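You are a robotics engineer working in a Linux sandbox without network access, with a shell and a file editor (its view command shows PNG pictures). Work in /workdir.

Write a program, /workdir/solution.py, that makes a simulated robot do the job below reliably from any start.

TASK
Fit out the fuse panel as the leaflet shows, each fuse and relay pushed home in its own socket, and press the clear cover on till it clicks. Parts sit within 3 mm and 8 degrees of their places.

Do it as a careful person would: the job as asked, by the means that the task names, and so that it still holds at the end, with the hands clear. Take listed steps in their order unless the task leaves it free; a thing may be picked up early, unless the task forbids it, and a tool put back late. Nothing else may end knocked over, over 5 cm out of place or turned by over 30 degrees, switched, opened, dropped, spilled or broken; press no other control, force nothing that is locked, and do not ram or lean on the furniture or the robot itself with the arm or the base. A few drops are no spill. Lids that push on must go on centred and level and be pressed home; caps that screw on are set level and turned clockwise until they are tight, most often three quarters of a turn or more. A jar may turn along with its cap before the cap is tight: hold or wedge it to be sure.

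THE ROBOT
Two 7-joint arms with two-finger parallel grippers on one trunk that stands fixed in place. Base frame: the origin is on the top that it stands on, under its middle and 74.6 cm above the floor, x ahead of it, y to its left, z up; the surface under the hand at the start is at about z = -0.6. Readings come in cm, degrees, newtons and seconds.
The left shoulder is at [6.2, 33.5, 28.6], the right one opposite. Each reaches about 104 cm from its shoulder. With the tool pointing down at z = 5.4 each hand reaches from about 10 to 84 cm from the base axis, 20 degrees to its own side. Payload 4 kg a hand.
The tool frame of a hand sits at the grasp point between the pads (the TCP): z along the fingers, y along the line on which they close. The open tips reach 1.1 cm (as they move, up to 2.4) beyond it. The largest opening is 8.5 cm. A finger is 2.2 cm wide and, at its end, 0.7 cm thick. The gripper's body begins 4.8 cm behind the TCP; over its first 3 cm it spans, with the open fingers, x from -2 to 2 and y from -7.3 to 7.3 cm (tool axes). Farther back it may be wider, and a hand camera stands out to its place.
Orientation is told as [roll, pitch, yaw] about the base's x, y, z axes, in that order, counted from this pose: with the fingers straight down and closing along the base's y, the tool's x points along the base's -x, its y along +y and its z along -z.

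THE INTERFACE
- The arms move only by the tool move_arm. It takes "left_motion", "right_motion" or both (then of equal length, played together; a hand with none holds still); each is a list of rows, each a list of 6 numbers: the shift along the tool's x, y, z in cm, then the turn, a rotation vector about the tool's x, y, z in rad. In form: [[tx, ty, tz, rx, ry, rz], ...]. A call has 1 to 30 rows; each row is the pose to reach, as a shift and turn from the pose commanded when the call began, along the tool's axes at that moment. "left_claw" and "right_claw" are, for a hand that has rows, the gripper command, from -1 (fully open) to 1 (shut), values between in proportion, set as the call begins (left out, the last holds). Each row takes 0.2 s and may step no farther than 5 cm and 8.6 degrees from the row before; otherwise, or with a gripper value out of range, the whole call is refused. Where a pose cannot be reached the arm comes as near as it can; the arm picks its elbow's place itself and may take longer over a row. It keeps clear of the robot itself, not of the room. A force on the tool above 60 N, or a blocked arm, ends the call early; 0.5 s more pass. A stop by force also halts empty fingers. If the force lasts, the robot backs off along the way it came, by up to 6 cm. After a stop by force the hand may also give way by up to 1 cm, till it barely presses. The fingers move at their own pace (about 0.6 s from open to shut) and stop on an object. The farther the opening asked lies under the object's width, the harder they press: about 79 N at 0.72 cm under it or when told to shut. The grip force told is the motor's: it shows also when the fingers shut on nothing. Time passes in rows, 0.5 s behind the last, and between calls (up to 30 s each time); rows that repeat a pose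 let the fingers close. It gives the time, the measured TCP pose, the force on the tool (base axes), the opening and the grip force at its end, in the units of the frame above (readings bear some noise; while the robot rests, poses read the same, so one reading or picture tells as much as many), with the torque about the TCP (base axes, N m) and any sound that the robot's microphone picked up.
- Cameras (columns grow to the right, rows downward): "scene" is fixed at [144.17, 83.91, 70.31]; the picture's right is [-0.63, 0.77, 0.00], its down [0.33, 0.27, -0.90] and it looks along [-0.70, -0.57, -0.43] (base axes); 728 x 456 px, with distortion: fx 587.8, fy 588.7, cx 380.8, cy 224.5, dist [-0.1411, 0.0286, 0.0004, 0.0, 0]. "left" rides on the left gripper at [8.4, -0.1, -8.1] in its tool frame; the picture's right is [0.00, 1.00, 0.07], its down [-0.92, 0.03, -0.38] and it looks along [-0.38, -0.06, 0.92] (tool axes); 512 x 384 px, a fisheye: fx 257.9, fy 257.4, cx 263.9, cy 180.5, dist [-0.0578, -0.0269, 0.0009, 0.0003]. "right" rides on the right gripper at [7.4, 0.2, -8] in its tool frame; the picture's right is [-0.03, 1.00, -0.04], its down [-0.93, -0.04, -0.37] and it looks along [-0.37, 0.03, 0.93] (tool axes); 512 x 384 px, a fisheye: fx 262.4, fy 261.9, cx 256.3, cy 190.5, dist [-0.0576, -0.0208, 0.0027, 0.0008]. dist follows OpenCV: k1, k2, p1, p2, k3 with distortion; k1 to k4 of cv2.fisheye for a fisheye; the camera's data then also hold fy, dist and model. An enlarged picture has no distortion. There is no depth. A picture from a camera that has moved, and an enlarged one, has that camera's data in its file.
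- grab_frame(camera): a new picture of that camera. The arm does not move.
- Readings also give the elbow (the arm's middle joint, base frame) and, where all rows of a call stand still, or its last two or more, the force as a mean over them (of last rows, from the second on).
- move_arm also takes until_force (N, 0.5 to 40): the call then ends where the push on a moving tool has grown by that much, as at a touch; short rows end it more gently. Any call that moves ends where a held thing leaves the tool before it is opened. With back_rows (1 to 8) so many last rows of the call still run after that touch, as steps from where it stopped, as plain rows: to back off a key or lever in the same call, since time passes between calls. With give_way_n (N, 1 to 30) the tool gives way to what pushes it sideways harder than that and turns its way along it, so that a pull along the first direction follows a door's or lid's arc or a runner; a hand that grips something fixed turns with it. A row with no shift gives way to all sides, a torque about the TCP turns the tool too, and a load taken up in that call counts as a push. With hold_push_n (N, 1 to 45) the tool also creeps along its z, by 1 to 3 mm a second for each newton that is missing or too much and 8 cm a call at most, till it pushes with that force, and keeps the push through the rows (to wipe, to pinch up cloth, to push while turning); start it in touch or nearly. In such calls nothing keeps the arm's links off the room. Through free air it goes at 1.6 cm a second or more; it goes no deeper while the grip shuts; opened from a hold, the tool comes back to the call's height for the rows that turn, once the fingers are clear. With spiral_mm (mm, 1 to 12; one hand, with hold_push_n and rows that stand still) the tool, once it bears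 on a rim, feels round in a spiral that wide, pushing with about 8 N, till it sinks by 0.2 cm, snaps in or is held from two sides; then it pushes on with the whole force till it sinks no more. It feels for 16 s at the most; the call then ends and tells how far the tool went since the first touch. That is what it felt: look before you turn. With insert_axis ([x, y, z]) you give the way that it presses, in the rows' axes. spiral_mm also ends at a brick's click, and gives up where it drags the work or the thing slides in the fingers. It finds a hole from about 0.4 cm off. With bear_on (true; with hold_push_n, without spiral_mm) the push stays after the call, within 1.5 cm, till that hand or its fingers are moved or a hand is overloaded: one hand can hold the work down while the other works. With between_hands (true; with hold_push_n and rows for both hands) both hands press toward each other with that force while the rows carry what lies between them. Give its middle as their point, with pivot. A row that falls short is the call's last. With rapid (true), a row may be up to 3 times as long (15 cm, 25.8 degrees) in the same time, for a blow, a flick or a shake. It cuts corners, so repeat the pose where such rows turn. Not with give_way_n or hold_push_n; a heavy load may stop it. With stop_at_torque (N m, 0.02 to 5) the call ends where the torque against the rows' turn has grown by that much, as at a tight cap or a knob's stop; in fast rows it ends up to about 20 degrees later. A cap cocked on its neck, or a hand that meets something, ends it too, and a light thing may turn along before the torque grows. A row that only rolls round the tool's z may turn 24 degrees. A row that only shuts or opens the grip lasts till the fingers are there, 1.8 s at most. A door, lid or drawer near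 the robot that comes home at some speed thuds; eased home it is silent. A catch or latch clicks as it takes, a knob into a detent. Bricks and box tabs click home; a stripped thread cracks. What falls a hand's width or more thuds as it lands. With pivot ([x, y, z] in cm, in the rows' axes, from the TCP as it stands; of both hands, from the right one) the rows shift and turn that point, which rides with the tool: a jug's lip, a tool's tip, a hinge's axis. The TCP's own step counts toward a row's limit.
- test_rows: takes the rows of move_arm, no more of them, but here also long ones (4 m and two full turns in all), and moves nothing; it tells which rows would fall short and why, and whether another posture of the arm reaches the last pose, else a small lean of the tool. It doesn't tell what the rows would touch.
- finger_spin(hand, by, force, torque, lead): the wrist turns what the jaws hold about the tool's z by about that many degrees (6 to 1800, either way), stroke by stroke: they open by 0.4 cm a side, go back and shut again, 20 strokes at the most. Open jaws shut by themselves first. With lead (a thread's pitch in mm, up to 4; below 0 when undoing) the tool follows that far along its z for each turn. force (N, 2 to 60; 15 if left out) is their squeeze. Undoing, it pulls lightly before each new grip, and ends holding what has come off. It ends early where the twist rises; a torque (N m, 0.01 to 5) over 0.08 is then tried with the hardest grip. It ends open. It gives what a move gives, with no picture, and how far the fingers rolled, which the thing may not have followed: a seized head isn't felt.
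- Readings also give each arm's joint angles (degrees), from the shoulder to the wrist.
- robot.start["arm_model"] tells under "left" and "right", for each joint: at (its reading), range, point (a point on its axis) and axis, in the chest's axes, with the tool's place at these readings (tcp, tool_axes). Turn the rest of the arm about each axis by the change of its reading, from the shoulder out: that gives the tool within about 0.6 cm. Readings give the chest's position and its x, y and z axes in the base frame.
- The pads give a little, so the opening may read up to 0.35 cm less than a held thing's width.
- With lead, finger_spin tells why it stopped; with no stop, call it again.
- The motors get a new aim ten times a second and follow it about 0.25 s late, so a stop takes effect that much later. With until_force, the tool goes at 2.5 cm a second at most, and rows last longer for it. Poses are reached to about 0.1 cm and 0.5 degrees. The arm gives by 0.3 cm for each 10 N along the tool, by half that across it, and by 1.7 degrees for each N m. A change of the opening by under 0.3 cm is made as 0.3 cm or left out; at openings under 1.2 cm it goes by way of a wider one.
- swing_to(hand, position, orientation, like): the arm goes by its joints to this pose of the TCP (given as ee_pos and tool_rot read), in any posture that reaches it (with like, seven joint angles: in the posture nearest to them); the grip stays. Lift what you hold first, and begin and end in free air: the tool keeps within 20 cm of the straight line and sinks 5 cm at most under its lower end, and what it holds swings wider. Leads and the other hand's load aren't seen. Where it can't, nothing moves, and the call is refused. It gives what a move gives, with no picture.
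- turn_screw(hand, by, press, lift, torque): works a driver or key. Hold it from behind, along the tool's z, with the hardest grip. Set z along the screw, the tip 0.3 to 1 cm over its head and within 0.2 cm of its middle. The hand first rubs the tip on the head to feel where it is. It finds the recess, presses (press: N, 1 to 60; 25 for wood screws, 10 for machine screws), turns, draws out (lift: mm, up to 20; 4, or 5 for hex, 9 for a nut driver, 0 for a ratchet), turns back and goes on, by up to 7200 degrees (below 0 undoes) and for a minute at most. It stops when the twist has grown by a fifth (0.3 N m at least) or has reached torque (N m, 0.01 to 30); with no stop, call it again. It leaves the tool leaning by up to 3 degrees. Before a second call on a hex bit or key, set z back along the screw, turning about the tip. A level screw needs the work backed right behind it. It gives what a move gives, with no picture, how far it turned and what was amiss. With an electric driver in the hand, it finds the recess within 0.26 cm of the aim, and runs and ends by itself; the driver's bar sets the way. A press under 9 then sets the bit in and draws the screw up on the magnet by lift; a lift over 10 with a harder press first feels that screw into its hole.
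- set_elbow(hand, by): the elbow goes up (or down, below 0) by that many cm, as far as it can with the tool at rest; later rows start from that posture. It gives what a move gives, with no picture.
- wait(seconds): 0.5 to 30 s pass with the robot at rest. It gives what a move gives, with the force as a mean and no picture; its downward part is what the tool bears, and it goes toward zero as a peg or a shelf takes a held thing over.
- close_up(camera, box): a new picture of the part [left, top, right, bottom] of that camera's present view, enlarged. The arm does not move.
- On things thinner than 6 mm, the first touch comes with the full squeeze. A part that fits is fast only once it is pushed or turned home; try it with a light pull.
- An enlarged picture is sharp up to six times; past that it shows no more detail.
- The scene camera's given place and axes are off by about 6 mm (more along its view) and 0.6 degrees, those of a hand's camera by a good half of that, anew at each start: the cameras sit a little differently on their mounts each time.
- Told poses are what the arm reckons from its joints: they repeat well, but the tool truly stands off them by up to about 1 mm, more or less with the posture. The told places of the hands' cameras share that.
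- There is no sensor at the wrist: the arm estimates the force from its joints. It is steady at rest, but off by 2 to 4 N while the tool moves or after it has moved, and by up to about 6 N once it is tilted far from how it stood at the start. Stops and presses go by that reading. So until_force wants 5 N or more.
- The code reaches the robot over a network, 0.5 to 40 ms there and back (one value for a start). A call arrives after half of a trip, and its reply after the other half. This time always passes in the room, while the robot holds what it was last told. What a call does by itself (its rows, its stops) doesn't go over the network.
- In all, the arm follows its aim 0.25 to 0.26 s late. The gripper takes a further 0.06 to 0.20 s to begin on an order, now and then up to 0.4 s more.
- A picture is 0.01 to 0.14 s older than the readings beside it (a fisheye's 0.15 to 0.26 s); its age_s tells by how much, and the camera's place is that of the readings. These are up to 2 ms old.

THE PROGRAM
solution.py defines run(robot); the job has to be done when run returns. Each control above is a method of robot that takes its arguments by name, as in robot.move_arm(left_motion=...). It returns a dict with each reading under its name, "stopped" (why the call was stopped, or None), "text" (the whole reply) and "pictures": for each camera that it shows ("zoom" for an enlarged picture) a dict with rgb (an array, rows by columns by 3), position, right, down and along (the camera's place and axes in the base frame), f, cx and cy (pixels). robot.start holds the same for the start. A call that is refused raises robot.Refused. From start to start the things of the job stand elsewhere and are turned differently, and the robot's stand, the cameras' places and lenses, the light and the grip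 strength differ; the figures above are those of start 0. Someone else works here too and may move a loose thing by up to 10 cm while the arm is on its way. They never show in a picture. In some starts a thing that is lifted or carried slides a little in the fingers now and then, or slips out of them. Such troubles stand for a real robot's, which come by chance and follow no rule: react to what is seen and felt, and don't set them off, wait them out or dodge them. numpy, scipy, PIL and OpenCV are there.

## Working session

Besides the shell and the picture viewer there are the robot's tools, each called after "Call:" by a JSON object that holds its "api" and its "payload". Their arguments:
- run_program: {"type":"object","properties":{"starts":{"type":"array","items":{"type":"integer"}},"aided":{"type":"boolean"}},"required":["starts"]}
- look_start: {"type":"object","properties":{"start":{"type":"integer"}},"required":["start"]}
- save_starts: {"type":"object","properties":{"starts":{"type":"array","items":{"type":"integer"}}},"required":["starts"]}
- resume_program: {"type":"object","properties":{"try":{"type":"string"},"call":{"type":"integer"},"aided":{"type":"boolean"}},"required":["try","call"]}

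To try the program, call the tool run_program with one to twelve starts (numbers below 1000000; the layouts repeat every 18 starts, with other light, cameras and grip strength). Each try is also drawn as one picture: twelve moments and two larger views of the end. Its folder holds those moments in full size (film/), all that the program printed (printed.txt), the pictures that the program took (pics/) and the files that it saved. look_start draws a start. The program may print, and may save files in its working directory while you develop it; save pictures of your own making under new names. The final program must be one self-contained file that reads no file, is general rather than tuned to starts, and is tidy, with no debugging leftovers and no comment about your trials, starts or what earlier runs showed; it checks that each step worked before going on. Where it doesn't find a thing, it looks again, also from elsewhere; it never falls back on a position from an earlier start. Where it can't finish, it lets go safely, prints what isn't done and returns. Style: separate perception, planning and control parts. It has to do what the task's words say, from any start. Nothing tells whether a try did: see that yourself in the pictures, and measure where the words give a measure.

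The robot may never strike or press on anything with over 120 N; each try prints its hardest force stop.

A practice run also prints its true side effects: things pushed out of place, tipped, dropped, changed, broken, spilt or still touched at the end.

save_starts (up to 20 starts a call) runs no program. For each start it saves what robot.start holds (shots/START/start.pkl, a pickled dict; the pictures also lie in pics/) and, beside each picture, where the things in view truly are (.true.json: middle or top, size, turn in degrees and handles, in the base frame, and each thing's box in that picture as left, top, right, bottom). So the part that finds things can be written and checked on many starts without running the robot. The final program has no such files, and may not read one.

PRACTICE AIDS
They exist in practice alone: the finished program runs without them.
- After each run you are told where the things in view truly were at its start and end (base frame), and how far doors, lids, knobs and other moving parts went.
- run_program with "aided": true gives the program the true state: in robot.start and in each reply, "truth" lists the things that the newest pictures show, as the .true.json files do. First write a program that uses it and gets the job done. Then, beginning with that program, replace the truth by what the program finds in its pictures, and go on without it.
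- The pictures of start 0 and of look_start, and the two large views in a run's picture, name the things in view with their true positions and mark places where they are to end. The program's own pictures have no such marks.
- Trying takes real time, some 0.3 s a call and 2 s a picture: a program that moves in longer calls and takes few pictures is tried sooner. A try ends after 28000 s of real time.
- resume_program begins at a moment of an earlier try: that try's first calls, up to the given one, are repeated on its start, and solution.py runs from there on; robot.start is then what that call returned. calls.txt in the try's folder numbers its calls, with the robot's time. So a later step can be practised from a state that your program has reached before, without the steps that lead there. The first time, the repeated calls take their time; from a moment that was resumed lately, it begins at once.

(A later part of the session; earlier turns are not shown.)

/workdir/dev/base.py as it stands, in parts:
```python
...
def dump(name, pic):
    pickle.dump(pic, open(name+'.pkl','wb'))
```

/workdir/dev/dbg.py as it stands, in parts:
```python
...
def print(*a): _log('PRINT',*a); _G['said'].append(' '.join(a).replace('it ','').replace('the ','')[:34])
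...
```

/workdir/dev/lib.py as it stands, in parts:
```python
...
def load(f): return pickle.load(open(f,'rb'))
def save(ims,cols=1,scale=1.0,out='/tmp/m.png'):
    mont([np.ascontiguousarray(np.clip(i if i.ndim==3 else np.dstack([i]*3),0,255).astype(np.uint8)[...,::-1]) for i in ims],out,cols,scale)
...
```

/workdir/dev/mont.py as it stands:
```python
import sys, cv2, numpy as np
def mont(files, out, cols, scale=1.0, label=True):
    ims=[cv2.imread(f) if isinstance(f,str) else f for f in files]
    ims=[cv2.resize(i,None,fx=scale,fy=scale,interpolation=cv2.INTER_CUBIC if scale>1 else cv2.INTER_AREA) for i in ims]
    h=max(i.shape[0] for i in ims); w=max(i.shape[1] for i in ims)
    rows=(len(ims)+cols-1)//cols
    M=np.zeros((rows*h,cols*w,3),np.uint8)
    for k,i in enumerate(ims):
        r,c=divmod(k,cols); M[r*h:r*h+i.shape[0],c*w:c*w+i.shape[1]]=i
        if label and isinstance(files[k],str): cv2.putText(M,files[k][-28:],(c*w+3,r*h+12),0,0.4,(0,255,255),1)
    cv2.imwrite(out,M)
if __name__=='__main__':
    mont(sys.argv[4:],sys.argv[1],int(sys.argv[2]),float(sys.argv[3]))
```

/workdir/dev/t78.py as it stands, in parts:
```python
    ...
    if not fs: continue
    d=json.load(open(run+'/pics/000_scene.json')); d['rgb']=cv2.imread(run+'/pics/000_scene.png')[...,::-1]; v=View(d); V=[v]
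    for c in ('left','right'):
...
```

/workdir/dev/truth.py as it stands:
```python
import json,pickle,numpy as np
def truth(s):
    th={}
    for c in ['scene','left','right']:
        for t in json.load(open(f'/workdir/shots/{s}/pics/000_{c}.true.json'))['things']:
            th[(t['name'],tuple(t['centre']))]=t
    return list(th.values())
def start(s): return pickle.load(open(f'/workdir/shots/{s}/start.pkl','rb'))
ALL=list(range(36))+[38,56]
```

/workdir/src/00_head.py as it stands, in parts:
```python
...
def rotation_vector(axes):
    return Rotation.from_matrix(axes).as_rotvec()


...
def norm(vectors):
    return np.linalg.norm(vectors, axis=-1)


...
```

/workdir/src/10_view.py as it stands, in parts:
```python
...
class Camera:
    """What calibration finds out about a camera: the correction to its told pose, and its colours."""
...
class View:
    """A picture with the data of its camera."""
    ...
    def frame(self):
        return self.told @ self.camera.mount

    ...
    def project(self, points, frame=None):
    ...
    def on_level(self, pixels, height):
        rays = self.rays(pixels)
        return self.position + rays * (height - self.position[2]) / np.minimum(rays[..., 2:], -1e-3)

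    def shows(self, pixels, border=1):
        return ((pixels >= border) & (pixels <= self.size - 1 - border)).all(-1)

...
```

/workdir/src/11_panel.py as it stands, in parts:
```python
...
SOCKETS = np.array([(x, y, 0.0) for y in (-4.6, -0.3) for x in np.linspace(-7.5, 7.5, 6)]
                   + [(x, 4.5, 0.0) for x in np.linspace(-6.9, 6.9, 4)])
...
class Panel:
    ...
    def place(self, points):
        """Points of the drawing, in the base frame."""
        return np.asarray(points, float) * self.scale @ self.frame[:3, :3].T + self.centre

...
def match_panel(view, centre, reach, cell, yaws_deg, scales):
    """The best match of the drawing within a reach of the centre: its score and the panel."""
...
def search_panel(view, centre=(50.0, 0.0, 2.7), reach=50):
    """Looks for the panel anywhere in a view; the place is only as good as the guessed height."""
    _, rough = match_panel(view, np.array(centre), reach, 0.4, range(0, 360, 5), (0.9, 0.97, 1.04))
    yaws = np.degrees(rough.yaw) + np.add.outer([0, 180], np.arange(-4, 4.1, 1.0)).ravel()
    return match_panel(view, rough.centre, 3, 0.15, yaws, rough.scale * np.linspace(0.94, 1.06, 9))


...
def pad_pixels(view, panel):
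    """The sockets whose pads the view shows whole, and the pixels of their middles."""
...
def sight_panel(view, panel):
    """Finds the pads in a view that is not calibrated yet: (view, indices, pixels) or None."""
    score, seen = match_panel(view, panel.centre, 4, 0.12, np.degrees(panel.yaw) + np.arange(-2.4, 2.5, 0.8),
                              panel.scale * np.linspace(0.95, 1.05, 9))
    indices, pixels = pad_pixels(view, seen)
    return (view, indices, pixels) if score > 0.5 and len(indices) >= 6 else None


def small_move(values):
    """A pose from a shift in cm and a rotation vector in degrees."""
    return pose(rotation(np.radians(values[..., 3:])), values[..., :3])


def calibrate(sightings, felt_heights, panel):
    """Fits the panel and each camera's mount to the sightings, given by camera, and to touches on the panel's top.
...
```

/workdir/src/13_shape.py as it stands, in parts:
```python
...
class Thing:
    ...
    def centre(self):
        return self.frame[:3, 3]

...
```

```bash
cd /workdir && cat src/10_view.py src/11_panel.py
```

```text
# ======================================================================================
# Perception: pictures
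# ======================================================================================

class Camera:
    """What calibration finds out about a camera: the correction to its told pose, and its colours."""

    def __init__(self):
        self.mount = np.eye(4)
        self.palette = None


class View:
    """A picture with the data of its camera."""

    def __init__(self, picture, camera=None):
        self.rgb = np.ascontiguousarray(picture["rgb"], np.uint8)
        axes = np.array([picture["right"], picture["down"], picture["along"]], float).T
        self.told = pose(Rotation.from_matrix(axes).as_matrix(), picture["position"])
        self.camera = camera or Camera()
        self.focal = np.array([picture["f"], picture.get("fy", picture["f"])], float)
        self.centre = np.array([picture["cx"], picture["cy"]], float) - 0.5
        self.fisheye = picture.get("model") == "fisheye"
        self.distortion = picture.get("dist")
        self.size = np.array(self.rgb.shape[1::-1])

    @property
    def frame(self):
        return self.told @ self.camera.mount

    @property
    def position(self):
        return self.frame[:3, 3]

    def project(self, points, frame=None):
        frame = self.frame if frame is None else frame
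        local = (points - frame[:3, 3]) @ frame[:3, :3]
        flat = local[..., :2] / np.maximum(local[..., 2:], 1e-3)
        if self.distortion is not None:
            radius = np.maximum(norm(flat)[..., None], 1e-9)
            bent = np.arctan(radius) if self.fisheye else radius
            square = np.minimum(bent, 1.3) ** 2
            terms = self.distortion if self.fisheye else self.distortion[:2]
            flat = flat * bent / radius * (1 + sum(k * square ** (i + 1) for i, k in enumerate(terms)))
        return flat * self.focal + self.centre

    def rays(self, pixels):
        """Directions of pixels of an enlarged picture, which has no distortion."""
        flat = (np.asarray(pixels, float) - self.centre) / self.focal
        return unit(np.concatenate([flat, np.ones_like(flat[..., :1])], -1)) @ self.frame[:3, :3].T

    def on_level(self, pixels, height):
        rays = self.rays(pixels)
        return self.position + rays * (height - self.position[2]) / np.minimum(rays[..., 2:], -1e-3)

    def shows(self, pixels, border=1):
        return ((pixels >= border) & (pixels <= self.size - 1 - border)).all(-1)

    def sample(self, image, points):
        """Values of an image of this view at points in the room, and which of them it shows."""
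        pixels = self.project(points)
        flat = np.clip(pixels, -9, 9999).reshape(-1, 2).astype(np.float32)
        table = np.resize(flat, (len(flat) // 1024 + 1, 1024, 2))
        values = cv2.remap(image, table, None, cv2.INTER_LINEAR, borderMode=cv2.BORDER_REPLICATE)
        values = values.reshape((-1,) + image.shape[2:])[:len(flat)]
        return values.reshape(pixels.shape[:-1] + image.shape[2:]), self.shows(pixels)

    def grey(self):
        return self.rgb.astype(np.float32).mean(2)
# ======================================================================================
# Perception: the panel, which is also the target that the hand cameras are calibrated on
# ======================================================================================

# The kit's drawing sizes. The panel's frame is at the middle of its top, y towards the relays.
PANEL_HALF = (9.7, 6.9)
PANEL_HEIGHT = 3.41
LEDGE_DEPTH = 0.6
SOCKETS = np.array([(x, y, 0.0) for y in (-4.6, -0.3) for x in np.linspace(-7.5, 7.5, 6)]
                   + [(x, 4.5, 0.0) for x in np.linspace(-6.9, 6.9, 4)])
PAD_HALVES = np.array([(0.665, 1.615)] * 12 + [(1.42, 1.615)] * 4)
FIRST_LETTERS = {       # where each label begins, and its first letter in squares of 0.08 cm
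    "20 A": (-0.48, "+###+. #####+ +++### ..+##+ .+##++ +##+.. ####++ #####+ ......"),
    "30 A": (-0.48, "+###+. #####+ +++### ..###+ ..###+ +++### #####+ +###+. ......"),
    "40 A": (-0.48, "..+#+. .+###+ .####+ +####+ ###### ###### +++##+ ...++. ......"),
    "50 A": (-0.48, "+###+. ###++. ###+.+ #####+ +++### ++.### #####+ +###+. ......"),
    "60 A": (-0.48, ".###+. #####+ ##++++ #####+ ###### ##+### #####+ +###+. ......"),
    "pump": (-1.12, "+##++. #####+ ##.+## ##+### ####++ ##.... #+.... +..... ......"),
    "fan": (-0.88, "+####+ ###+++ ##+... ###+++ #####+ ##+... ##.... ++.... ......"),
    "horn": (-1.12, "+...++ #+..## ##.+## ###### ##++## #+..## #+..## +..... ......"),
}
RELAYS = ("pump", "fan", "horn")
PALE_RELAYS = ("pump", "horn")
FUSES = ("20 A", "30 A", "40 A", "50 A", "60 A")


class Panel:
    def __init__(self, position, yaw, scale):
        self.yaw, self.scale = yaw, scale
        self.frame = pose(rotation(yaw * Z), position)
        self.centre = self.frame[:3, 3]
        self.bench = self.centre[2] - PANEL_HEIGHT * scale

    def place(self, points):
        """Points of the drawing, in the base frame."""
        return np.asarray(points, float) * self.scale @ self.frame[:3, :3].T + self.centre

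    def socket(self, index):
        """The frame of a socket; the index after the last one is the cover's place."""
        if index == len(SOCKETS):
            return self.frame @ pose(turn(Z, 90))
        return pose(self.frame[:3, :3], self.place(SOCKETS[index]))

    def boxes(self):
        """The block with the sockets, its ledge, base plate, bolts and cable."""
        blocks = [((0, 0), PANEL_HALF, 0), ((0, 0), (10.1, 7.3), -LEDGE_DEPTH), ((0, 0), (12.15, 8.0), -2.62)]
        blocks += [(bolt, (0.55, 0.55), -2.05) for bolt in grid((-11.25, 11.25), (-7.05, 7.05))]
        cable = self.place([(-6, 7, -1.6), (-6, 9, -1.7), (-2, 10.8, -2.7), (4.6, 10.8, -2.75)])
        return [Box.between(self.frame, np.r_[np.subtract(middle, half), -PANEL_HEIGHT] * self.scale,
                            np.r_[np.add(middle, half), top] * self.scale) for middle, half, top in blocks
                ] + [Box.rod(a, b, 0.65 * self.scale) for a, b in zip(cable, cable[1:])]


def panel_drawing(step):
    """The panel's top from above: dark, with light pads and a label in front of each."""
    xs, ys = np.meshgrid(*[np.arange(-13, 13.001, step)] * 2)
    image = np.zeros(xs.shape, np.float32)
    for (x, y, _), (half_x, half_y) in zip(SOCKETS, PAD_HALVES):
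        image[(abs(xs - x) < half_x) & (abs(ys - y) < half_y)] = 1.0
        image[(abs(xs - x) < 0.75 * half_x) & (abs(ys - y + 2.02) < 0.32)] = 0.9
    top = (abs(xs) < PANEL_HALF[0]) & (abs(ys) < PANEL_HALF[1])
    return image, top.astype(np.float32)


def match_panel(view, centre, reach, cell, yaws_deg, scales):
    """The best match of the drawing within a reach of the centre: its score and the panel."""
    steps = np.arange(-reach - 13, reach + 13, cell)
    points = sheet(pose(position=centre), steps, steps)
    blur = 0.4 * cell * view.focal[0] / norm(view.position - centre)
    image, shown = view.sample(np.sqrt(cv2.GaussianBlur(view.grey(), (0, 0), blur)), points)
    image[~shown] = np.median(image)
    drawing, top = panel_drawing(0.1)
    drawing = cv2.GaussianBlur(drawing, (0, 0), 5 * cell)
    half = int(13 / cell)
    best = (-1.0, None)
    for yaw, scale in itertools.product(yaws_deg, scales):
        warp = cv2.getRotationMatrix2D((130, 130), -float(yaw), 0.1 * scale / cell)
        warp[:, 2] += half - 130
        wanted, mask = (cv2.warpAffine(a, warp, (2 * half + 1,) * 2) for a in (drawing, top))
        wanted = (wanted - (wanted * mask).sum() / mask.sum()) * mask
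        product, total, squares = (cv2.matchTemplate(a, b, cv2.TM_CCORR)
                                   for a, b in ((image, wanted), (image, mask), (image ** 2, mask)))
        spread = np.maximum(squares - total ** 2 / mask.sum(), 0.3 * mask.sum())
        _, score, _, (column, row) = cv2.minMaxLoc(product / np.sqrt(spread * (wanted ** 2).sum()))
        if score > best[0]:
            best = (score, Panel(points[row + half, column + half], np.radians(yaw), scale))
    return best


def search_panel(view, centre=(50.0, 0.0, 2.7), reach=50):
    """Looks for the panel anywhere in a view; the place is only as good as the guessed height."""
    _, rough = match_panel(view, np.array(centre), reach, 0.4, range(0, 360, 5), (0.9, 0.97, 1.04))
    yaws = np.degrees(rough.yaw) + np.add.outer([0, 180], np.arange(-4, 4.1, 1.0)).ravel()
    return match_panel(view, rough.centre, 3, 0.15, yaws, rough.scale * np.linspace(0.94, 1.06, 9))


def peak(profiles, offsets):
    """The offset at which each profile is highest, between samples, and its height."""
    index = np.clip(profiles.argmax(-1), 1, len(offsets) - 2)
    before, at, after = (np.take_along_axis(profiles, index[..., None] + k, -1)[..., 0] for k in (-1, 0, 1))
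    between = np.clip(0.5 * (before - after) / np.minimum(before - 2 * at + after, -1e-6), -1, 1)
    return offsets[index] + between * (offsets[1] - offsets[0]), at


def pad_pixels(view, panel):
    """The sockets whose pads the view shows whole, and the pixels of their middles."""
    grey, offsets = view.grey(), np.arange(-0.24, 0.241, 0.01)
    indices, pixels = [], []
    for index, (middle, (half_x, half_y)) in enumerate(zip(SOCKETS, PAD_HALVES)):
        sides = ((X, Y, half_x, half_y), (-X, Y, half_x, half_y), (Y, X, half_y, half_x), (-Y, X, half_y, half_x))
        points = [middle + out * (far + offsets[:, None, None]) + along * np.linspace(0.2 - wide, wide - 0.2, 20)[:, None]
                  for out, along, far, wide in sides]
        values, shown = view.sample(grey, panel.place(points))
        pad_grey = np.median(values[:2, :8])
        profiles = np.minimum(values, pad_grey).mean(2) / max(pad_grey, 1.0)
        edges, strengths = peak(-ndimage.gaussian_filter1d(profiles, 2, order=1), offsets)
        true_size = max(abs(edges[0] + edges[1]), abs(edges[2] + edges[3])) < 0.12
        if shown.all() and true_size and strengths.min() > 0.008:
            indices.append(index)
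            shift = (X * (edges[0] - edges[1]) + Y * (edges[2] - edges[3])) / 2
            pixels.append(view.project(panel.place(middle + shift)))
    return np.array(indices, int), np.reshape(pixels, (-1, 2))


def sight_panel(view, panel):
    """Finds the pads in a view that is not calibrated yet: (view, indices, pixels) or None."""
    score, seen = match_panel(view, panel.centre, 4, 0.12, np.degrees(panel.yaw) + np.arange(-2.4, 2.5, 0.8),
                              panel.scale * np.linspace(0.95, 1.05, 9))
    indices, pixels = pad_pixels(view, seen)
    return (view, indices, pixels) if score > 0.5 and len(indices) >= 6 else None


def small_move(values):
    """A pose from a shift in cm and a rotation vector in degrees."""
    return pose(rotation(np.radians(values[..., 3:])), values[..., :3])


def calibrate(sightings, felt_heights, panel):
    """Fits the panel and each camera's mount to the sightings, given by camera, and to touches on the panel's top.

    Each picture may be a little off its told pose. Returns the panel and the mounts by camera.
    """
    seen = [(k, *sighting) for k, camera in enumerate(sightings) for sighting in sightings[camera]]
    usual = np.r_[np.ones(6 * len(sightings)), np.tile([0.05] * 3 + [0.04] * 3, len(seen))]

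    def unpack(values):
        moves = small_move(values[5:].reshape(-1, 6))
        return Panel(values[:3], values[3], values[4]), moves[:len(sightings)], moves[len(sightings):]

    def errors(values):
        fitted, mounts, offsets = unpack(values)
        out = [values[5:] / usual, np.subtract(felt_heights, fitted.centre[2]) / 0.02]
        for (k, view, indices, pixels), offset in zip(seen, offsets):
            miss = view.project(fitted.place(SOCKETS[indices]), view.told @ offset @ mounts[k]) - pixels
            out.append(miss.ravel() / 0.15)
        return np.concatenate(out)

    first = np.r_[panel.centre, panel.yaw, panel.scale, 0 * usual]
    rough = least_squares(errors, first, max_nfev=8)
    fitted, mounts, _ = unpack(least_squares(errors, rough.x, loss="soft_l1", f_scale=2, max_nfev=10).x)
    return fitted, dict(zip(sightings, mounts))


def label_match(view, panel, index, kind):
    """How well the label in front of a socket matches a kind of part."""
    left, letter = FIRST_LETTERS[kind]
    letter = np.array([[".+#".index(c) for c in row] for row in letter.split()], np.float32)
    letter = cv2.resize(letter, None, fx=4, fy=4)
    points = sheet(pose(position=SOCKETS[index]), left + np.arange(-0.11, 0.6, 0.02), np.arange(-1.57, -2.52, -0.02))
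    return cv2.matchTemplate(view.sample(view.grey(), panel.place(points))[0], letter, cv2.TM_CCOEFF_NORMED).max()


def label_views(views, panel, index):
    corners = panel.place(SOCKETS[index] + grid([-1.4, 1.4], [-2.6, -1.5], [0]))
    return [view for view in views if view.shows(view.project(corners)).all()]


def read_labels(views, panel):
    """The kind of part that each socket's label asks for."""
    labels = []
    for index, socket in enumerate(SOCKETS):
        showing = label_views(views, panel, index)
        if not showing:
            raise Trouble("a socket's label is hidden")
        labels.append(max(RELAYS if socket[1] > 0 else FUSES,
                          key=lambda kind: sum(label_match(view, panel, index, kind) for view in showing)))
    return labels
```

```bash
cd /workdir && sed -n 50,75p runs/037_start404/calls.txt | tr '\n' ';'; echo; sed -n 1,32p runs/037_start404/log.txt | cut -c1-260; cat runs/037_start404/pics/056_zoom.json; cat > dev/t83.py <<'E'
from lib import *
ims=[]
for run in ('037_start404','036_start404'):
    for n in (56,57,58,59):
        f=f'/workdir/runs/{run}/pics/{n:03d}_zoom.png'
        if os.path.exists(f): im=cv2.imread(f)[...,::-1]; print(im.shape); ims.append(cv2.resize(im,(400,400),interpolation=cv2.INTER_AREA))
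save(ims,4)
E
cd dev && python t83.py
```

```text
50 69.7 s close_up;51 69.7 s close_up;52 75.5 s swing_to;53 77.3 s move_arm;54 78.2 s move_arm;55 79.0 s move_arm;56 79.7 s move_arm;57 80.4 s move_arm;58 81.2 s move_arm;59 81.9 s move_arm;60 82.6 s move_arm;61 83.3 s move_arm;62 84.1 s move_arm;63 84.8 s move_arm;64 86.3 s move_arm;65 87.7 s move_arm;66 109.7 s swing_to;67 110.7 s wait;68 110.7 s close_up;69 115.3 s swing_to;70 117.1 s swing_to;71 118.1 s wait;72 118.2 s close_up;73 121.7 s swing_to;74 123.9 s swing_to;75 124.9 s wait;
1 t=9.8 swing_to right {'position': [22.0, -60.0, 42.0], 'like': [26.7, -8.71, 76.28, 87.32, 8.51, 94.74, 140.13]} -> [21.93, -60.05, 42.0] [0.0, -0.2, -89.7] F[-0.3, 1.0, 0.5] op 8.53 0.0 q[27, -9, 76, 87, 9, 95, 139] []
2 t=13.6 swing_to left {'position': [36.06, 15.8, 34.32], 'like': [60.77, -15.89, 30.39, 117.25, 1.13, 50.7, 156.6]} -> [36.08, 15.84, 34.35] [-17.4, -20.3, -3.5] F[1.5, 1.8, -1.2] op 8.53 0.1 q[61, -16, 30, 117, 1, 51, 157] []
5 t=23.9 swing_to left {'position': [53.28, 21.07, 33.5], 'like': [-2.88, 30.13, 0.0, 68.1, -27.21, 93.18, -3.76]} -> [53.29, 21.1, 33.51] [26.9, -12.7, -175.3] F[-0.4, 0.0, -2.6] op 8.53 0.0 q[-2, 30, 2, 68, -28, 93, -3] []
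8 t=27.5 swing_to left {'position': [49.67, 11.85, 34.42], 'like': [26.68, 27.24, 5.21, 64.1, -5.22, 93.03, 9.17]} -> [49.69, 11.84, 34.44] [3.5, -3.6, 148.8] F[-0.1, 1.1, -1.2] op 8.53 0.1 q[26, 27, 4, 64, -4, 93, 8] []
9 t=28.6 swing_to left {'position': [47.69, 4.44, 32.26], 'like': [34.42, 28.75, -0.0, 65.37, 0.29, 87.88, 11.19]} -> [47.73, 4.36, 32.21] [0.1, -2.0, 134.4] F[0.4, 1.4, -1.3] op 8.53 0.0 q[34, 29, 0, 65, 0, 88, 11] []
12 t=32.4 swing_to left {'position': [35.11, -6.79, 33.97], 'like': [69.57, 30.67, 0.0, 65.64, 26.02, 94.17, 16.43]} -> [35.15, -6.82, 34.06] [-22.6, -16.9, 97.0] F[0.5, 0.1, -1.4] op 8.53 0.2 q[69, 31, -1, 65, 26, 95, 16] []
## calibrated [47.43  4.58  2.78] 0.933 []
15 t=36.1 swing_to left {'position': [39.11, 1.67, 35.54], 'like': [43.24, 26.0, -0.0, 64.35, 0.02, 97.68, 3.16]} -> [39.12, 1.65, 35.64] [0.7, -8.0, 133.4] F[-0.9, -1.3, -2.2] op 8.53 0.1 q[43, 26, 0, 64, 0, 98, 3] []
20 t=41.0 swing_to left {'position': [54.62, 8.21, 31.94], 'like': [35.83, 16.85, 0.0, 90.88, 20.76, 50.88, -45.97]} -> [54.58, 8.2, 31.91] [0.1, 27.8, -179.9] F[-2.0, -0.4, -1.1] op 8.53 0.1 q[37, 17, 2, 91, 20, 51, -45] []
24 t=44.8 swing_to left {'position': [39.48, 9.23, 35.54], 'like': [29.42, 14.91, -0.0, 80.63, -7.66, 86.92, -75.24]} -> [39.46, 9.26, 35.6] [-0.3, -8.0, -133.7] F[0.0, 0.4, -2.4] op 8.53 0.0 q[31, 15, 2, 81, -8, 87, -75] []
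29 t=48.7 swing_to left {'position': [55.73, -5.74, 31.94], 'like': [47.59, 30.54, -0.0, 69.59, 23.08, 62.19, -55.28]} -> [55.73, -5.81, 31.88] [-0.4, 28.0, 180.0] F[0.2, 3.5, -0.7] op 8.53 0.0 q[47, 31, -1, 69, 24, 63, -56] []
33 t=52.0 swing_to left {'position': [28.84, 4.42, 35.54], 'like': [46.27, 11.21, 0.0, 85.46, -5.77, 88.92, -45.88]} -> [28.8, 4.47, 35.55] [-0.1, -7.8, -179.8] F[0.1, -0.4, -0.4] op 8.53 0.0 q[44, 11, -3, 86, -5, 89, -47] []
37 t=59.8 swing_to left {'position': [24.19, 7.3, 31.94], 'like': [31.17, -11.33, 0.0, 120.96, -28.14, 58.29, 71.29]} -> [24.19, 7.26, 32.0] [0.2, 28.2, 90.0] F[-0.8, 1.4, -0.9] op 8.53 0.2 q[31, -11, 0, 121, -28, 58, 72] []
42 t=64.7 swing_to left {'position': [50.36, 34.97, 32.44], 'like': [-20.29, 14.19, -0.0, 92.58, -27.13, 71.45, 121.25]} -> [50.38, 35.0, 32.44] [-14.0, 22.2, 84.6] F[0.2, 0.2, -1.3] op 8.53 0.0 q[-20, 14, 1, 93, -28, 72, 122] []
## calibrated [47.4   4.53  2.78] 0.924 []
46 t=68.5 swing_to left {'position': [51.31, 8.94, 35.87], 'like': [22.26, 31.09, 0.0, 55.71, -9.28, 96.98, 111.92]} -> [51.27, 8.9, 35.84] [0.0, 10.1, 45.2] F[-0.2, 2.2, -1.9] op 8.53 0.0 q[21, 31, -3, 56, -8, 97, 111] []
52 t=75.5 swing_to left {'position': [47.4, 4.53, 14.67], 'like': [34.35, 34.92, 0.0, 88.8, 0.04, 56.28, 50.75]} -> [47.4, 4.5, 14.67] [0.2, 0.0, 94.7] F[0.2, 1.0, 0.3] op 8.53 0.1 q[34, 35, -1, 88, 1, 57, 50] []
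53 t=77.3 move_arm left {'left_claw': 1.0} -> [47.41, 4.53, 7.86] [0.0, 0.2, 94.8] F[0.0, 0.3, 0.8] op 0.0 39.1 q[33, 41, -1, 93, 1, 46, 50] []
54 t=78.2 move_arm left {} -> [47.38, 4.54, 6.41] [0.0, 0.2, 94.8] F[-0.1, 1.2, 1.1] op 0.0 38.7 q[33, 42, -1, 94, 1, 44, 50] []
55 t=79.0 move_arm left {} -> [47.39, 4.53, 6.21] [0.0, 0.2, 94.8] F[0.6, 0.9, 1.8] op 0.0 39.4 q[33, 42, -1, 94, 1, 44, 50] []
56 t=79.7 move_arm left {} -> [47.42, 4.53, 5.96] [0.0, 0.2, 94.8] F[0.9, -0.2, 0.7] op 0.0 39.5 q[33, 43, -1, 94, 1, 44, 50] []
57 t=80.4 move_arm left {} -> [47.42, 4.53, 5.69] [0.0, 0.2, 94.8] F[-0.2, 0.0, 1.0] op 0.0 39.5 q[33, 43, -1, 94, 1, 43, 50] []
58 t=81.2 move_arm left {} -> [47.43, 4.52, 5.49] [0.0, 0.2, 94.8] F[-0.2, 0.1, 1.4] op 0.0 38.9 q[33, 43, -1, 94, 1, 43, 50] []
59 t=81.9 move_arm left {} -> [47.41, 4.53, 5.26] [0.0, 0.2, 94.8] F[-1.4, 1.3, 1.1] op 0.0 39.3 q[33, 43, -1, 94, 1, 43, 50] []
60 t=82.6 move_arm left {} -> [47.39, 4.55, 5.04] [0.0, 0.2, 94.8] F[-0.8, 0.8, 0.2] op 0.0 39.4 q[33, 43, -1, 94, 1, 42, 50] []
61 t=83.3 move_arm left {} -> [47.38, 4.55, 5.04] [0.0, 0.2, 94.8] F[-2.0, 1.5, 3.7] op 0.0 39.5 q[33, 43, -1, 94, 1, 42, 50] []
62 t=84.1 move_arm left {} -> [47.38, 4.55, 5.04] [0.0, 0.2, 94.8] F[-3.6, 2.7, 9.4] op 0.0 39.1 q[33, 43, -1, 94, 1, 42, 50] []
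63 t=84.8 move_arm left {} -> [47.37, 4.56, 5.04] [0.0, 0.2, 94.8] F[-1.3, 1.0, 0.5] op 0.0 38.9 q[33, 43, -1, 94, 1, 42, 50] []
## press -0.63 9.4 False
64 t=86.3 move_arm left {} -> [47.4, 4.52, 14.16] [0.0, 0.3, 94.8] F[0.1, 0.4, -2.1] op 0.0 39.1 q[33, 35, -2, 89, 1, 55, 50] []
65 t=87.7 move_arm left {'left_claw': -1.0} -> [47.37, 4.5, 14.04] [0.2, 0.1, 94.8] F[-1.1, -0.1, -1.3] op 8.53 0.0 q[33, 36, -2, 89, 1, 55, 50] []
## calibrated [47.42  4.51  2.65] 0.926 [2.65]
{"position": [47.11, 4.76, 44.86], "right": [-0.7399, 0.6692, -0.0689], "down": [0.6393, 0.7313, 0.2377], "along": [0.2095, 0.1318, -0.9689], "f": 1748.1, "cx": 129.6, "cy": 443.8, "age_s": 0.191}(512, 512, 3)
(512, 512, 3)
(512, 512, 3)
(512, 512, 3)
(512, 512, 3)
(512, 512, 3)
(512, 512, 3)
(512, 512, 3)
```

View /tmp/m.png

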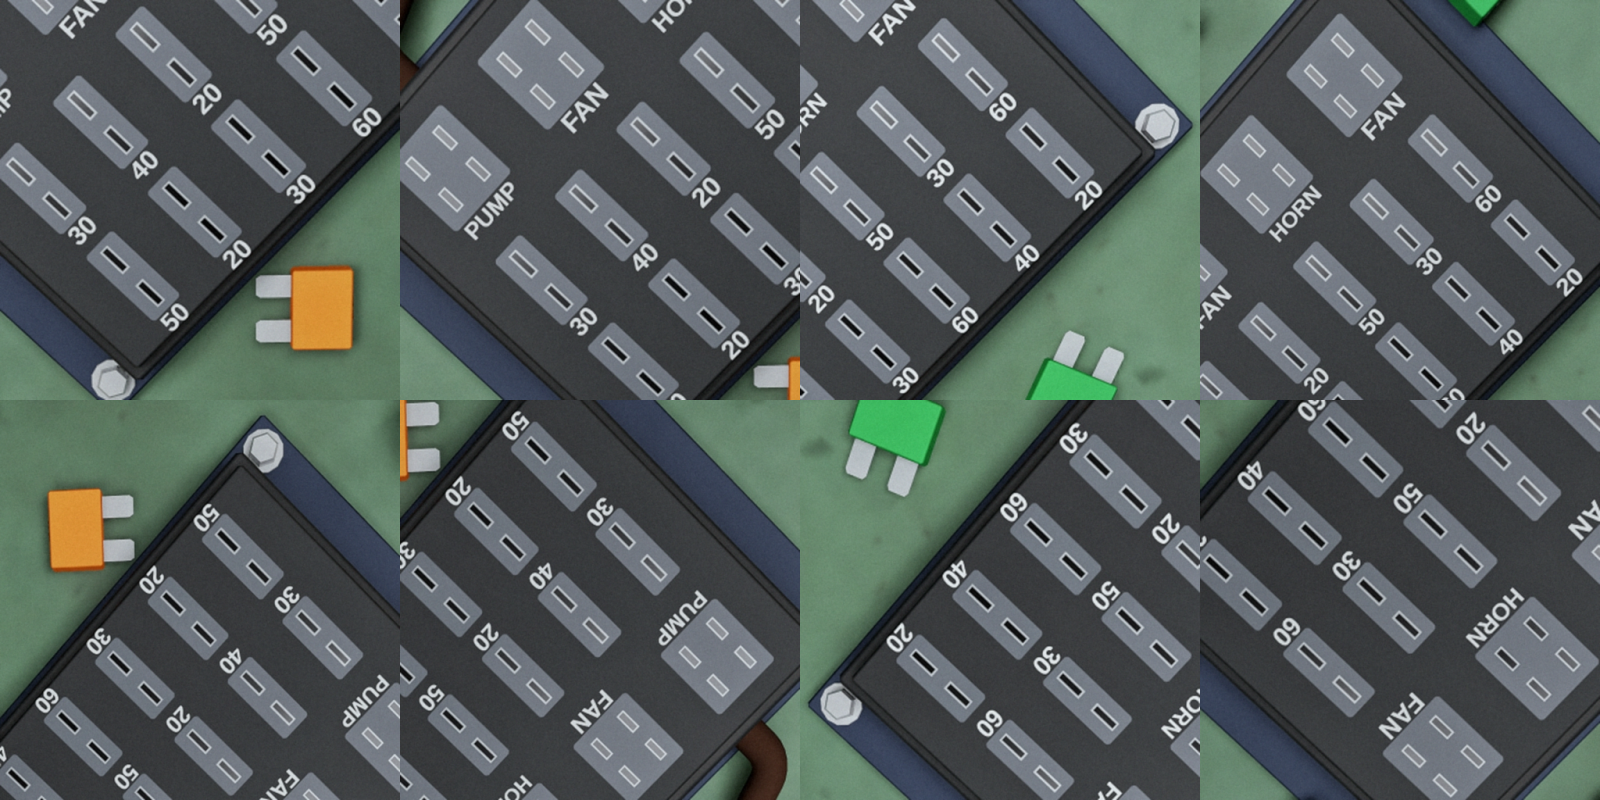

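```bash
cd /workdir && cat > dev/t84.py <<'E'
from lib import *
def pic(run,name):
    f=f'/workdir/runs/{run}/pics/{name}'; d=json.load(open(f+'.json')); d['rgb']=cv2.imread(f+'.png')[...,::-1]; return d
def zooms(run,cam,n=40):
    return [(int(os.path.basename(f)[:-10]),View(pic(run,os.path.basename(f)[:-5]),cam)) for f in sorted(_g.glob(f'/workdir/runs/{run}/pics/*_zoom.json'),key=lambda f:int(os.path.basename(f)[:-10]))[:n]]
import glob as _g
if __name__=='__main__':
  for run in sys.argv[1:]:
    S=load(f'/workdir/runs/{run}/stock.pkl'); p=Panel(*S['panel']); cam=Camera(); Zs=zooms(run,cam)
    sights=[]
    for n,v in Zs:
        if n>55: break
        c=v.project(p.centre)
        if abs(c-v.size/2).max()<60 and v.size[0]==v.size[1]:
            s=sight_panel(v,p); print(n,v.size,v.focal,v.position,s and len(s[1]))
            if s: sights.append(s)
    for felt in ([],[2.65]):
        q,m=calibrate({cam:sights},felt,p); cam.mount=m[cam]
        print(q.centre,np.degrees(q.yaw),q.scale,'mount',cam.mount[:3,3],np.degrees(rotation_vector(cam.mount[:3,:3])))
        for v,i,px in sights:
            e=(v.on_level(px,q.centre[2])-q.place(SOCKETS[i]))@q.frame[:3,:3]
            # own best pose
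            f=lambda x:(v.project(q.place(SOCKETS[i]),v.frame@small_move(x))-px).ravel()
            r=least_squares(f,np.zeros(6))
            print('  mean',e.mean(0)[:2],'sd',e.std(0)[:2],'free fit',r.x,np.std(r.fun).round(2))
E
cd dev && python t84.py 037_start404 036_start404 037_start406
```

```text
5 [512 512] [762.4 762.4] [26.7  18.74 38.81] 16
9 [512 512] [770.8 770.8] [61.72 25.32 38.75] 16
14 [512 512] [627.9 627.9] [53.05 -1.06 39.89] 16
17 [512 512] [750.4 750.4] [ 33.25 -16.27  38.77] 16
[47.426  4.584  2.788] 184.52352980162834 0.9328569855324753 mount [-0.336  0.148 -0.201] [ 0.199 -0.116  0.178]
  mean [-0.056  0.317] sd [0.024 0.023] free fit [-0.018  0.033  0.025  0.143  0.339  0.282] 0.03
  mean [-0.068  0.023] sd [0.006 0.011] free fit [ 0.077 -0.011  0.08  -0.076 -0.108 -0.114] 0.04
  mean [0.015 0.015] sd [0.001 0.004] free fit [ 0.1   -0.038 -0.03  -0.067 -0.178 -0.037] 0.03
  mean [0.14  0.014] sd [0.021 0.016] free fit [-0.096 -0.015 -0.119 -0.045 -0.044 -0.049] 0.05
[47.449  4.551  2.652] 184.52753153627157 0.9335549644277952 mount [-0.329  0.059 -0.126] [ 0.2   -0.113  0.174]
  mean [-0.032  0.323] sd [0.023 0.023] free fit [-0.008  0.05   0.035  0.141  0.339  0.283] 0.03
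  mean [-0.063  0.052] sd [0.006 0.012] free fit [ 0.052 -0.012  0.074 -0.075 -0.109 -0.113] 0.04
  mean [0.008 0.011] sd [0.001 0.004] free fit [ 0.109 -0.038 -0.028 -0.068 -0.178 -0.037] 0.03
  mean [ 0.105 -0.018] sd [0.021 0.016] free fit [-0.066 -0.034 -0.15  -0.047 -0.044 -0.048] 0.05
5 [512 512] [762.4 762.4] [26.63 18.81 38.73] 16
9 [512 512] [771.5 771.5] [61.71 25.39 38.67] 16
14 [512 512] [626.5 626.5] [53.06 -1.09 39.83] 16
17 [512 512] [749.8 749.8] [ 33.18 -16.29  38.75] 16
36 [512 512] [506.8 506.8] [34.67 -7.63 42.46] 16
38 [512 512] [694.2 694.2] [34.67 -7.63 42.46] 16
[47.459  4.52   2.442] 184.75351512306534 0.9077106458131123 mount [-0.316 -0.33   1.111] [0.263 0.091 0.068]
  mean [0.021 0.295] sd [0.024 0.027] free fit [ 0.016 -0.029  0.131  0.01   0.316  0.253] 0.04
  mean [-0.113  0.158] sd [0.016 0.022] free fit [ 0.014  0.023  0.15  -0.076 -0.177 -0.19 ] 0.03
  mean [-0.022  0.064] sd [0.006 0.009] free fit [ 0.182 -0.031 -0.061 -0.166 -0.298 -0.139] 0.03
  mean [ 0.092 -0.025] sd [0.013 0.018] free fit [ 0.047 -0.16  -0.073 -0.187 -0.155 -0.117] 0.05
  mean [ 0.074 -0.021] sd [0.013 0.012] free fit [-0.191  0.226  0.019  0.387  0.267  0.132] 0.08
  mean [ 0.07  -0.029] sd [0.013 0.006] free fit [-0.065  0.15  -0.005  0.27   0.116  0.11 ] 0.05
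[47.392  4.528  2.641] 184.6921205004717 0.9097681608218104 mount [-0.308 -0.195  0.854] [0.275 0.064 0.126]
  mean [-0.012  0.216] sd [0.022 0.024] free fit [-0.052 -0.043  0.118  0.021  0.302  0.235] 0.04
  mean [-0.196  0.096] sd [0.013 0.021] free fit [ 0.069  0.063  0.196 -0.11  -0.186 -0.203] 0.03
  mean [-0.056  0.075] sd [0.005 0.009] free fit [ 0.202 -0.009 -0.043 -0.173 -0.298 -0.142] 0.03
  mean [0.133 0.028] sd [0.017 0.02 ] free fit [ 0.022 -0.109 -0.057 -0.171 -0.165 -0.134] 0.05
  mean [ 0.125 -0.013] sd [0.016 0.012] free fit [-0.215  0.179 -0.018  0.379  0.298  0.135] 0.08
  mean [ 0.121 -0.021] sd [0.016 0.007] free fit [-0.089  0.103 -0.042  0.262  0.147  0.113] 0.05
7 [512 512] [679.6 679.6] [34.76 32.87 33.83] 16
11 [512 512] [676.5 676.5] [56.55 54.65 33.77] 16
15 [512 512] [669. 669.] [64.36 32.94 39.88] 16
19 [512 512] [649.9 649.9] [56.54 25.02 39.83] 16
41 [512 512] [511.4 511.4] [43.63 49.11 41.94] 16
42 [512 512] [650.8 650.8] [43.63 49.11 41.94] 16
[56.678 32.157  2.361] 42.02400307073491 0.9654936111686288 mount [ 0.036  0.033 -0.491] [ 0.04  -0.115  0.364]
  mean [-0.012  0.004] sd [0.003 0.006] free fit [ 0.055 -0.006 -0.021 -0.029 -0.072 -0.007] 0.02
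  mean [0.006 0.016] sd [0.002 0.003] free fit [-0.05   0.014  0.004  0.002  0.076  0.026] 0.02
  mean [-0.018  0.011] sd [0.003 0.003] free fit [ 0.023  0.026  0.012  0.071 -0.031 -0.031] 0.02
  mean [-0.015  0.017] sd [0.002 0.002] free fit [ 0.026  0.008 -0.008  0.035 -0.053 -0.028] 0.02
  mean [ 0.007 -0.006] sd [0.002 0.002] free fit [-0.023  0.012  0.021  0.011  0.035  0.009] 0.02
  mean [ 0.007 -0.007] sd [0.002 0.002] free fit [-0.016 -0.003  0.018 -0.01   0.026  0.01 ] 0.03
[56.607 32.187  2.639] 42.13700020799922 0.9652746585763438 mount [-0.009  0.167 -0.724] [ 0.044 -0.064  0.261]
  mean [-0.058 -0.023] sd [0.006 0.007] free fit [ 0.083  0.006 -0.026 -0.036 -0.042  0.017] 0.02
  mean [0.083 0.028] sd [0.001 0.005] free fit [-0.126  0.051  0.029 -0.005  0.106  0.05 ] 0.02
  mean [ 0.008 -0.024] sd [0.003 0.002] free fit [ 0.016  0.063  0.025  0.066 -0.037 -0.032] 0.02
  mean [-0.003 -0.01 ] sd [0.003 0.002] free fit [ 0.046  0.021 -0.008  0.014 -0.067 -0.031] 0.02
  mean [-0.043  0.05 ] sd [0.003 0.003] free fit [ 0.023 -0.054 -0.025  0.009 -0.029  0.   ] 0.02
  mean [-0.043  0.049] sd [0.003 0.002] free fit [ 0.029 -0.069 -0.028 -0.012 -0.038  0.001] 0.03
```

```bash
cd /workdir && sed -n '/^class Kinematics/,/^def /p' src/30_kin.py | head -60; cat > dev/t85.py <<'E'
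from t84 import *
out={}
seen=set()
for d in sorted(_g.glob('/workdir/runs/0[23]*_start*'),reverse=True):
    run=os.path.basename(d); s=int(run.split('start')[1])
    if int(run[:3])<24 or (s in seen and s!=404) or not os.path.exists(d+'/pics/000_scene.json'): continue
    seen.add(s); cam=Camera()
    if os.path.exists(d+'/stock.pkl'): p=Panel(*load(d+'/stock.pkl')['panel'])
    else: p=max((search_panel(View(pic(run,'000_'+c))) for c in ('scene','left','right')),key=lambda f:f[0])[1]
    sights=[x for x in (sight_panel(v,p) for n,v in zooms(run,cam,4)) if x]
    if len(sights)<4: print(run,'few'); continue
    q,m=calibrate({cam:sights},[],p); cam.mount=m[cam]
    e=[norm((v.on_level(px,q.centre[2])-q.place(SOCKETS[i])).mean(0)) for v,i,px in sights]
    out[run]=(q.centre,q.yaw,q.scale,max(e)); print(run[4:].replace('start',''),f'{max(e):.2f}',end='; ',flush=True)
pickle.dump(out,open('/workdir/dev/cal_all.pkl','wb'))
E
cd dev && time timeout 570 python t85.py
```

```text
class Kinematics:
    SWIVELS = np.radians([0, -15, 15, -30, 30, -50, 50, -70, 70])

    def __init__(self, start, side):
        model = start["arm_model"][side]
        chest = pose(np.array(start["chest axes"]).T, start["chest position"])
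        tool = tool_pose(start, side)
        points = np.vstack([transform(chest, model["point"]), tool[:3, 3]])
        self.limits = np.radians(model["range"])
        self.root, self.shoulder = points[0], np.r_[points[0, :2], points[1, 2]]
        self.signs, self.links = np.ones(7), np.zeros((7, 3))
        axes = np.eye(3)
        for j, (axis, angle) in enumerate(zip(model["axis"], np.radians(model["at"]))):
            self.signs[j] = np.sign(chest[:3, :3] @ axis @ axes[:, 1 if j % 2 else 2])
            axes = axes @ joint_turn(j, self.signs[j] * angle)
            self.links[j] = (points[j + 1] - points[j]) @ axes
        self.tool_axes = axes.T @ tool[:3, :3]
        self.upper, self.fore, self.hand = self.links[1:, 2].reshape(3, 2).sum(1)

    def forward(self, joints):
        """The tool's pose and the places of the seven joints."""
        axes, points = np.eye(3), [np.broadcast_to(self.root, joints.shape[:-1] + (3,))]
        for j in range(7):
            axes = axes @ joint_turn(j, self.signs[j] * joints[..., j])
            points.append(points[-1] + axes @ self.links[j])
        return pose(axes @ self.tool_axes, points[-1]), np.stack(points[:-1], -2)

    def _to_wrist(self, wrist, swivel, flip):
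        """The first four joints of an arm without side offsets, its elbow swivelled from the top."""
        reach = wrist - self.shoulder
        length, along = norm(reach), unit(reach)
        up = unit(Z - along * along[..., 2:])
        out = up * np.cos(swivel)[:, None] + np.cross(along, up) * np.sin(swivel)[:, None]
        lift = np.arccos(np.clip((self.upper ** 2 + length ** 2 - self.fore ** 2) / (2 * self.upper * length), -1, 1))
        upper = along * np.cos(lift)[..., None] + out * np.sin(lift)[..., None]
        first = np.arctan2(flip * upper[..., 1], flip * upper[..., 0])
        second = flip * np.arccos(np.clip(upper[..., 2], -1, 1))
        fore = np.einsum("...i,...ij->...j", unit(reach - self.upper * upper), joint_turn(0, first) @ joint_turn(1, second))
        return [first, second, np.arctan2(fore[..., 1], fore[..., 0]), np.arccos(np.clip(fore[..., 2], -1, 1))]

    def postures(self, tools):
        """For each tool pose, the joints of all ways to stand (..., 36, 7), and the strain of each."""
        swivel, flip = grid(self.SWIVELS, [1, -1]).T
        wrist = (tools[..., :3, 3] - self.hand * tools[..., :3, 2])[..., None, :] + np.zeros((len(flip), 3))
        aim = wrist
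        for _ in range(2):
            angles = self._to_wrist(aim, swivel, flip)
            axes, reached = np.eye(3), self.root
            for j, angle in enumerate(angles):
                axes = axes @ joint_turn(j, angle)
                reached = reached + axes @ self.links[j]
            aim = aim + wrist - reached - axes @ self.links[4]
        rest = np.swapaxes(axes, -1, -2) @ (tools[..., None, :3, :3] @ self.tool_axes.T)
        joints = self.signs * np.concatenate([np.stack(angles + [
            np.arctan2(way * rest[..., 1, 2], way * rest[..., 0, 2]),
            way * np.arccos(np.clip(rest[..., 2, 2], -1, 1)),
            np.arctan2(way * rest[..., 2, 1], -way * rest[..., 2, 0])], -1) for way in (1, -1)], -2)
        spare = np.degrees(np.minimum(joints - self.limits[:, 0], self.limits[:, 1] - joints))
        spare[..., 3] = np.minimum(spare[..., 3], np.degrees(joints[..., 3]) - 10)
        strain = (np.maximum(22 - spare, 0) ** 2).sum(-1) / 40 + 3 * np.tile(swivel, 2) ** 2
  File "/workdir/dev/t85.py", line 4, in <module>
    for d in sorted(_g.glob('/workdir/runs/0[23]*_start*'),reverse=True):
                    ^^
NameError: name '_g' is not defined

real	0m0.368s
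user	0m0.538s
sys	0m0.020s
```

```bash
cd /workdir/dev && sed -i '1a import glob as _g' t85.py && time timeout 570 python t85.py
```

```text
406 0.02; 404 0.32; 404 0.33; 411 0.06; 410 0.02; 409 0.04; 408 0.03; 405 0.03; 404 0.31; 403 0.08; 402 0.02; 401 0.05; 400 0.03; 237 0.05; 232 0.03; 215 0.01; 214 0.02; 106 0.06; 100 0.13; 111 0.07; 110 0.06; 109 0.04; 108 0.04; 107 0.06; 105 0.09; 104 0.06; 103 0.05; 102 0.12; 101 0.02; 69 0.04; 53 0.02; 51 0.03; 40 0.03; 35 0.10; 15 0.04; 34 0.03; 33 0.03; 32 0.05; 31 0.07; 30 0.04; 28 0.06; 26 0.06; 25 0.05; 21 0.05; 19 0.05; 9 0.01; 5 0.05; 4 0.02; 3 0.07; 29 0.04; 24 0.03; 20 0.02; 0 0.03; 
real	2m38.777s
user	2m36.768s
sys	0m0.868s
```

Call:
{"api": "save_starts", "payload": {"starts": [404]}}

```text
shots/404: start.pkl, pics/000_scene.true.json, pics/000_right.true.json, pics/000_left.true.json
```

```bash
cd /workdir/dev && cat > t86.py <<'E'
from t84 import *
import glob as _g, re
def gather(run,last=130):
    """sightings with the joints at which they were taken"""
    d=f'/workdir/runs/{run}'; p=Panel(*load(d+'/stock.pkl')['panel']); cam=Camera()
    calls=[l.split() for l in open(d+'/calls.txt')]; zc=[int(c[0]) for c in calls if c[-1]=='close_up']
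    J={}
    for l in open(d+'/log.txt'):
        m=re.match(r'(\d+) t=\S+ (\w+) (\w+) .*-> (\[.*?\]) (\[.*?\]) F.* q(\[.*?\])',l)
        if m: J[int(m[1])]=(m[3],eval(m[4]),eval(m[5]),eval(m[6]))
        if '## inserted' in l: break
    last=max(J); out=[]
    for c,(n,v) in zip(zc,zooms(run,cam,len([c for c in zc if c<last]))):
        if v.shows(v.project(p.place(SOCKETS)),5).sum()<4: continue
        sc,seen=match_panel(v,p.centre,1.5,0.1,np.degrees(p.yaw)+np.array([-.5,0,.5]),p.scale*np.array([.985,1,1.015]))
        i,px=pad_pixels(v,seen)
        if len(i)>=4: out.append((c,v,i,px,J[max(k for k in J if k<c)]))
    return p,out
if __name__=='__main__':
    A={}
    for run in sys.argv[2:]:
        p,out=gather(run)
        for o in out: o[1].rgb=None
        A[run]=((p.centre,p.yaw,p.scale),[(c,{k:x for k,x in v.__dict__.items() if k!='camera'},i,px,j) for c,v,i,px,j in out]); print(run,len(out),len({tuple(o[4][1]) for o in out}))
    pickle.dump(A,open(sys.argv[1],'wb'))
E
time python t86.py g404.pkl 036_start404 037_start404 037_start406 034_start100 026_start35; ls ../shots/404 ../shots/404/pics
```

```text
036_start404 15 9
037_start404 16 10
037_start406 15 10
034_start100 14 9
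026_start35 14 9
../shots/404:
pics
start.pkl

../shots/404/pics:
000_left.json
000_left.png
000_left.true.json
000_right.json
000_right.png
000_right.true.json
000_scene.json
000_scene.png
000_scene.true.json
real	0m9.746s
user	0m9.141s
sys	0m0.211s
```

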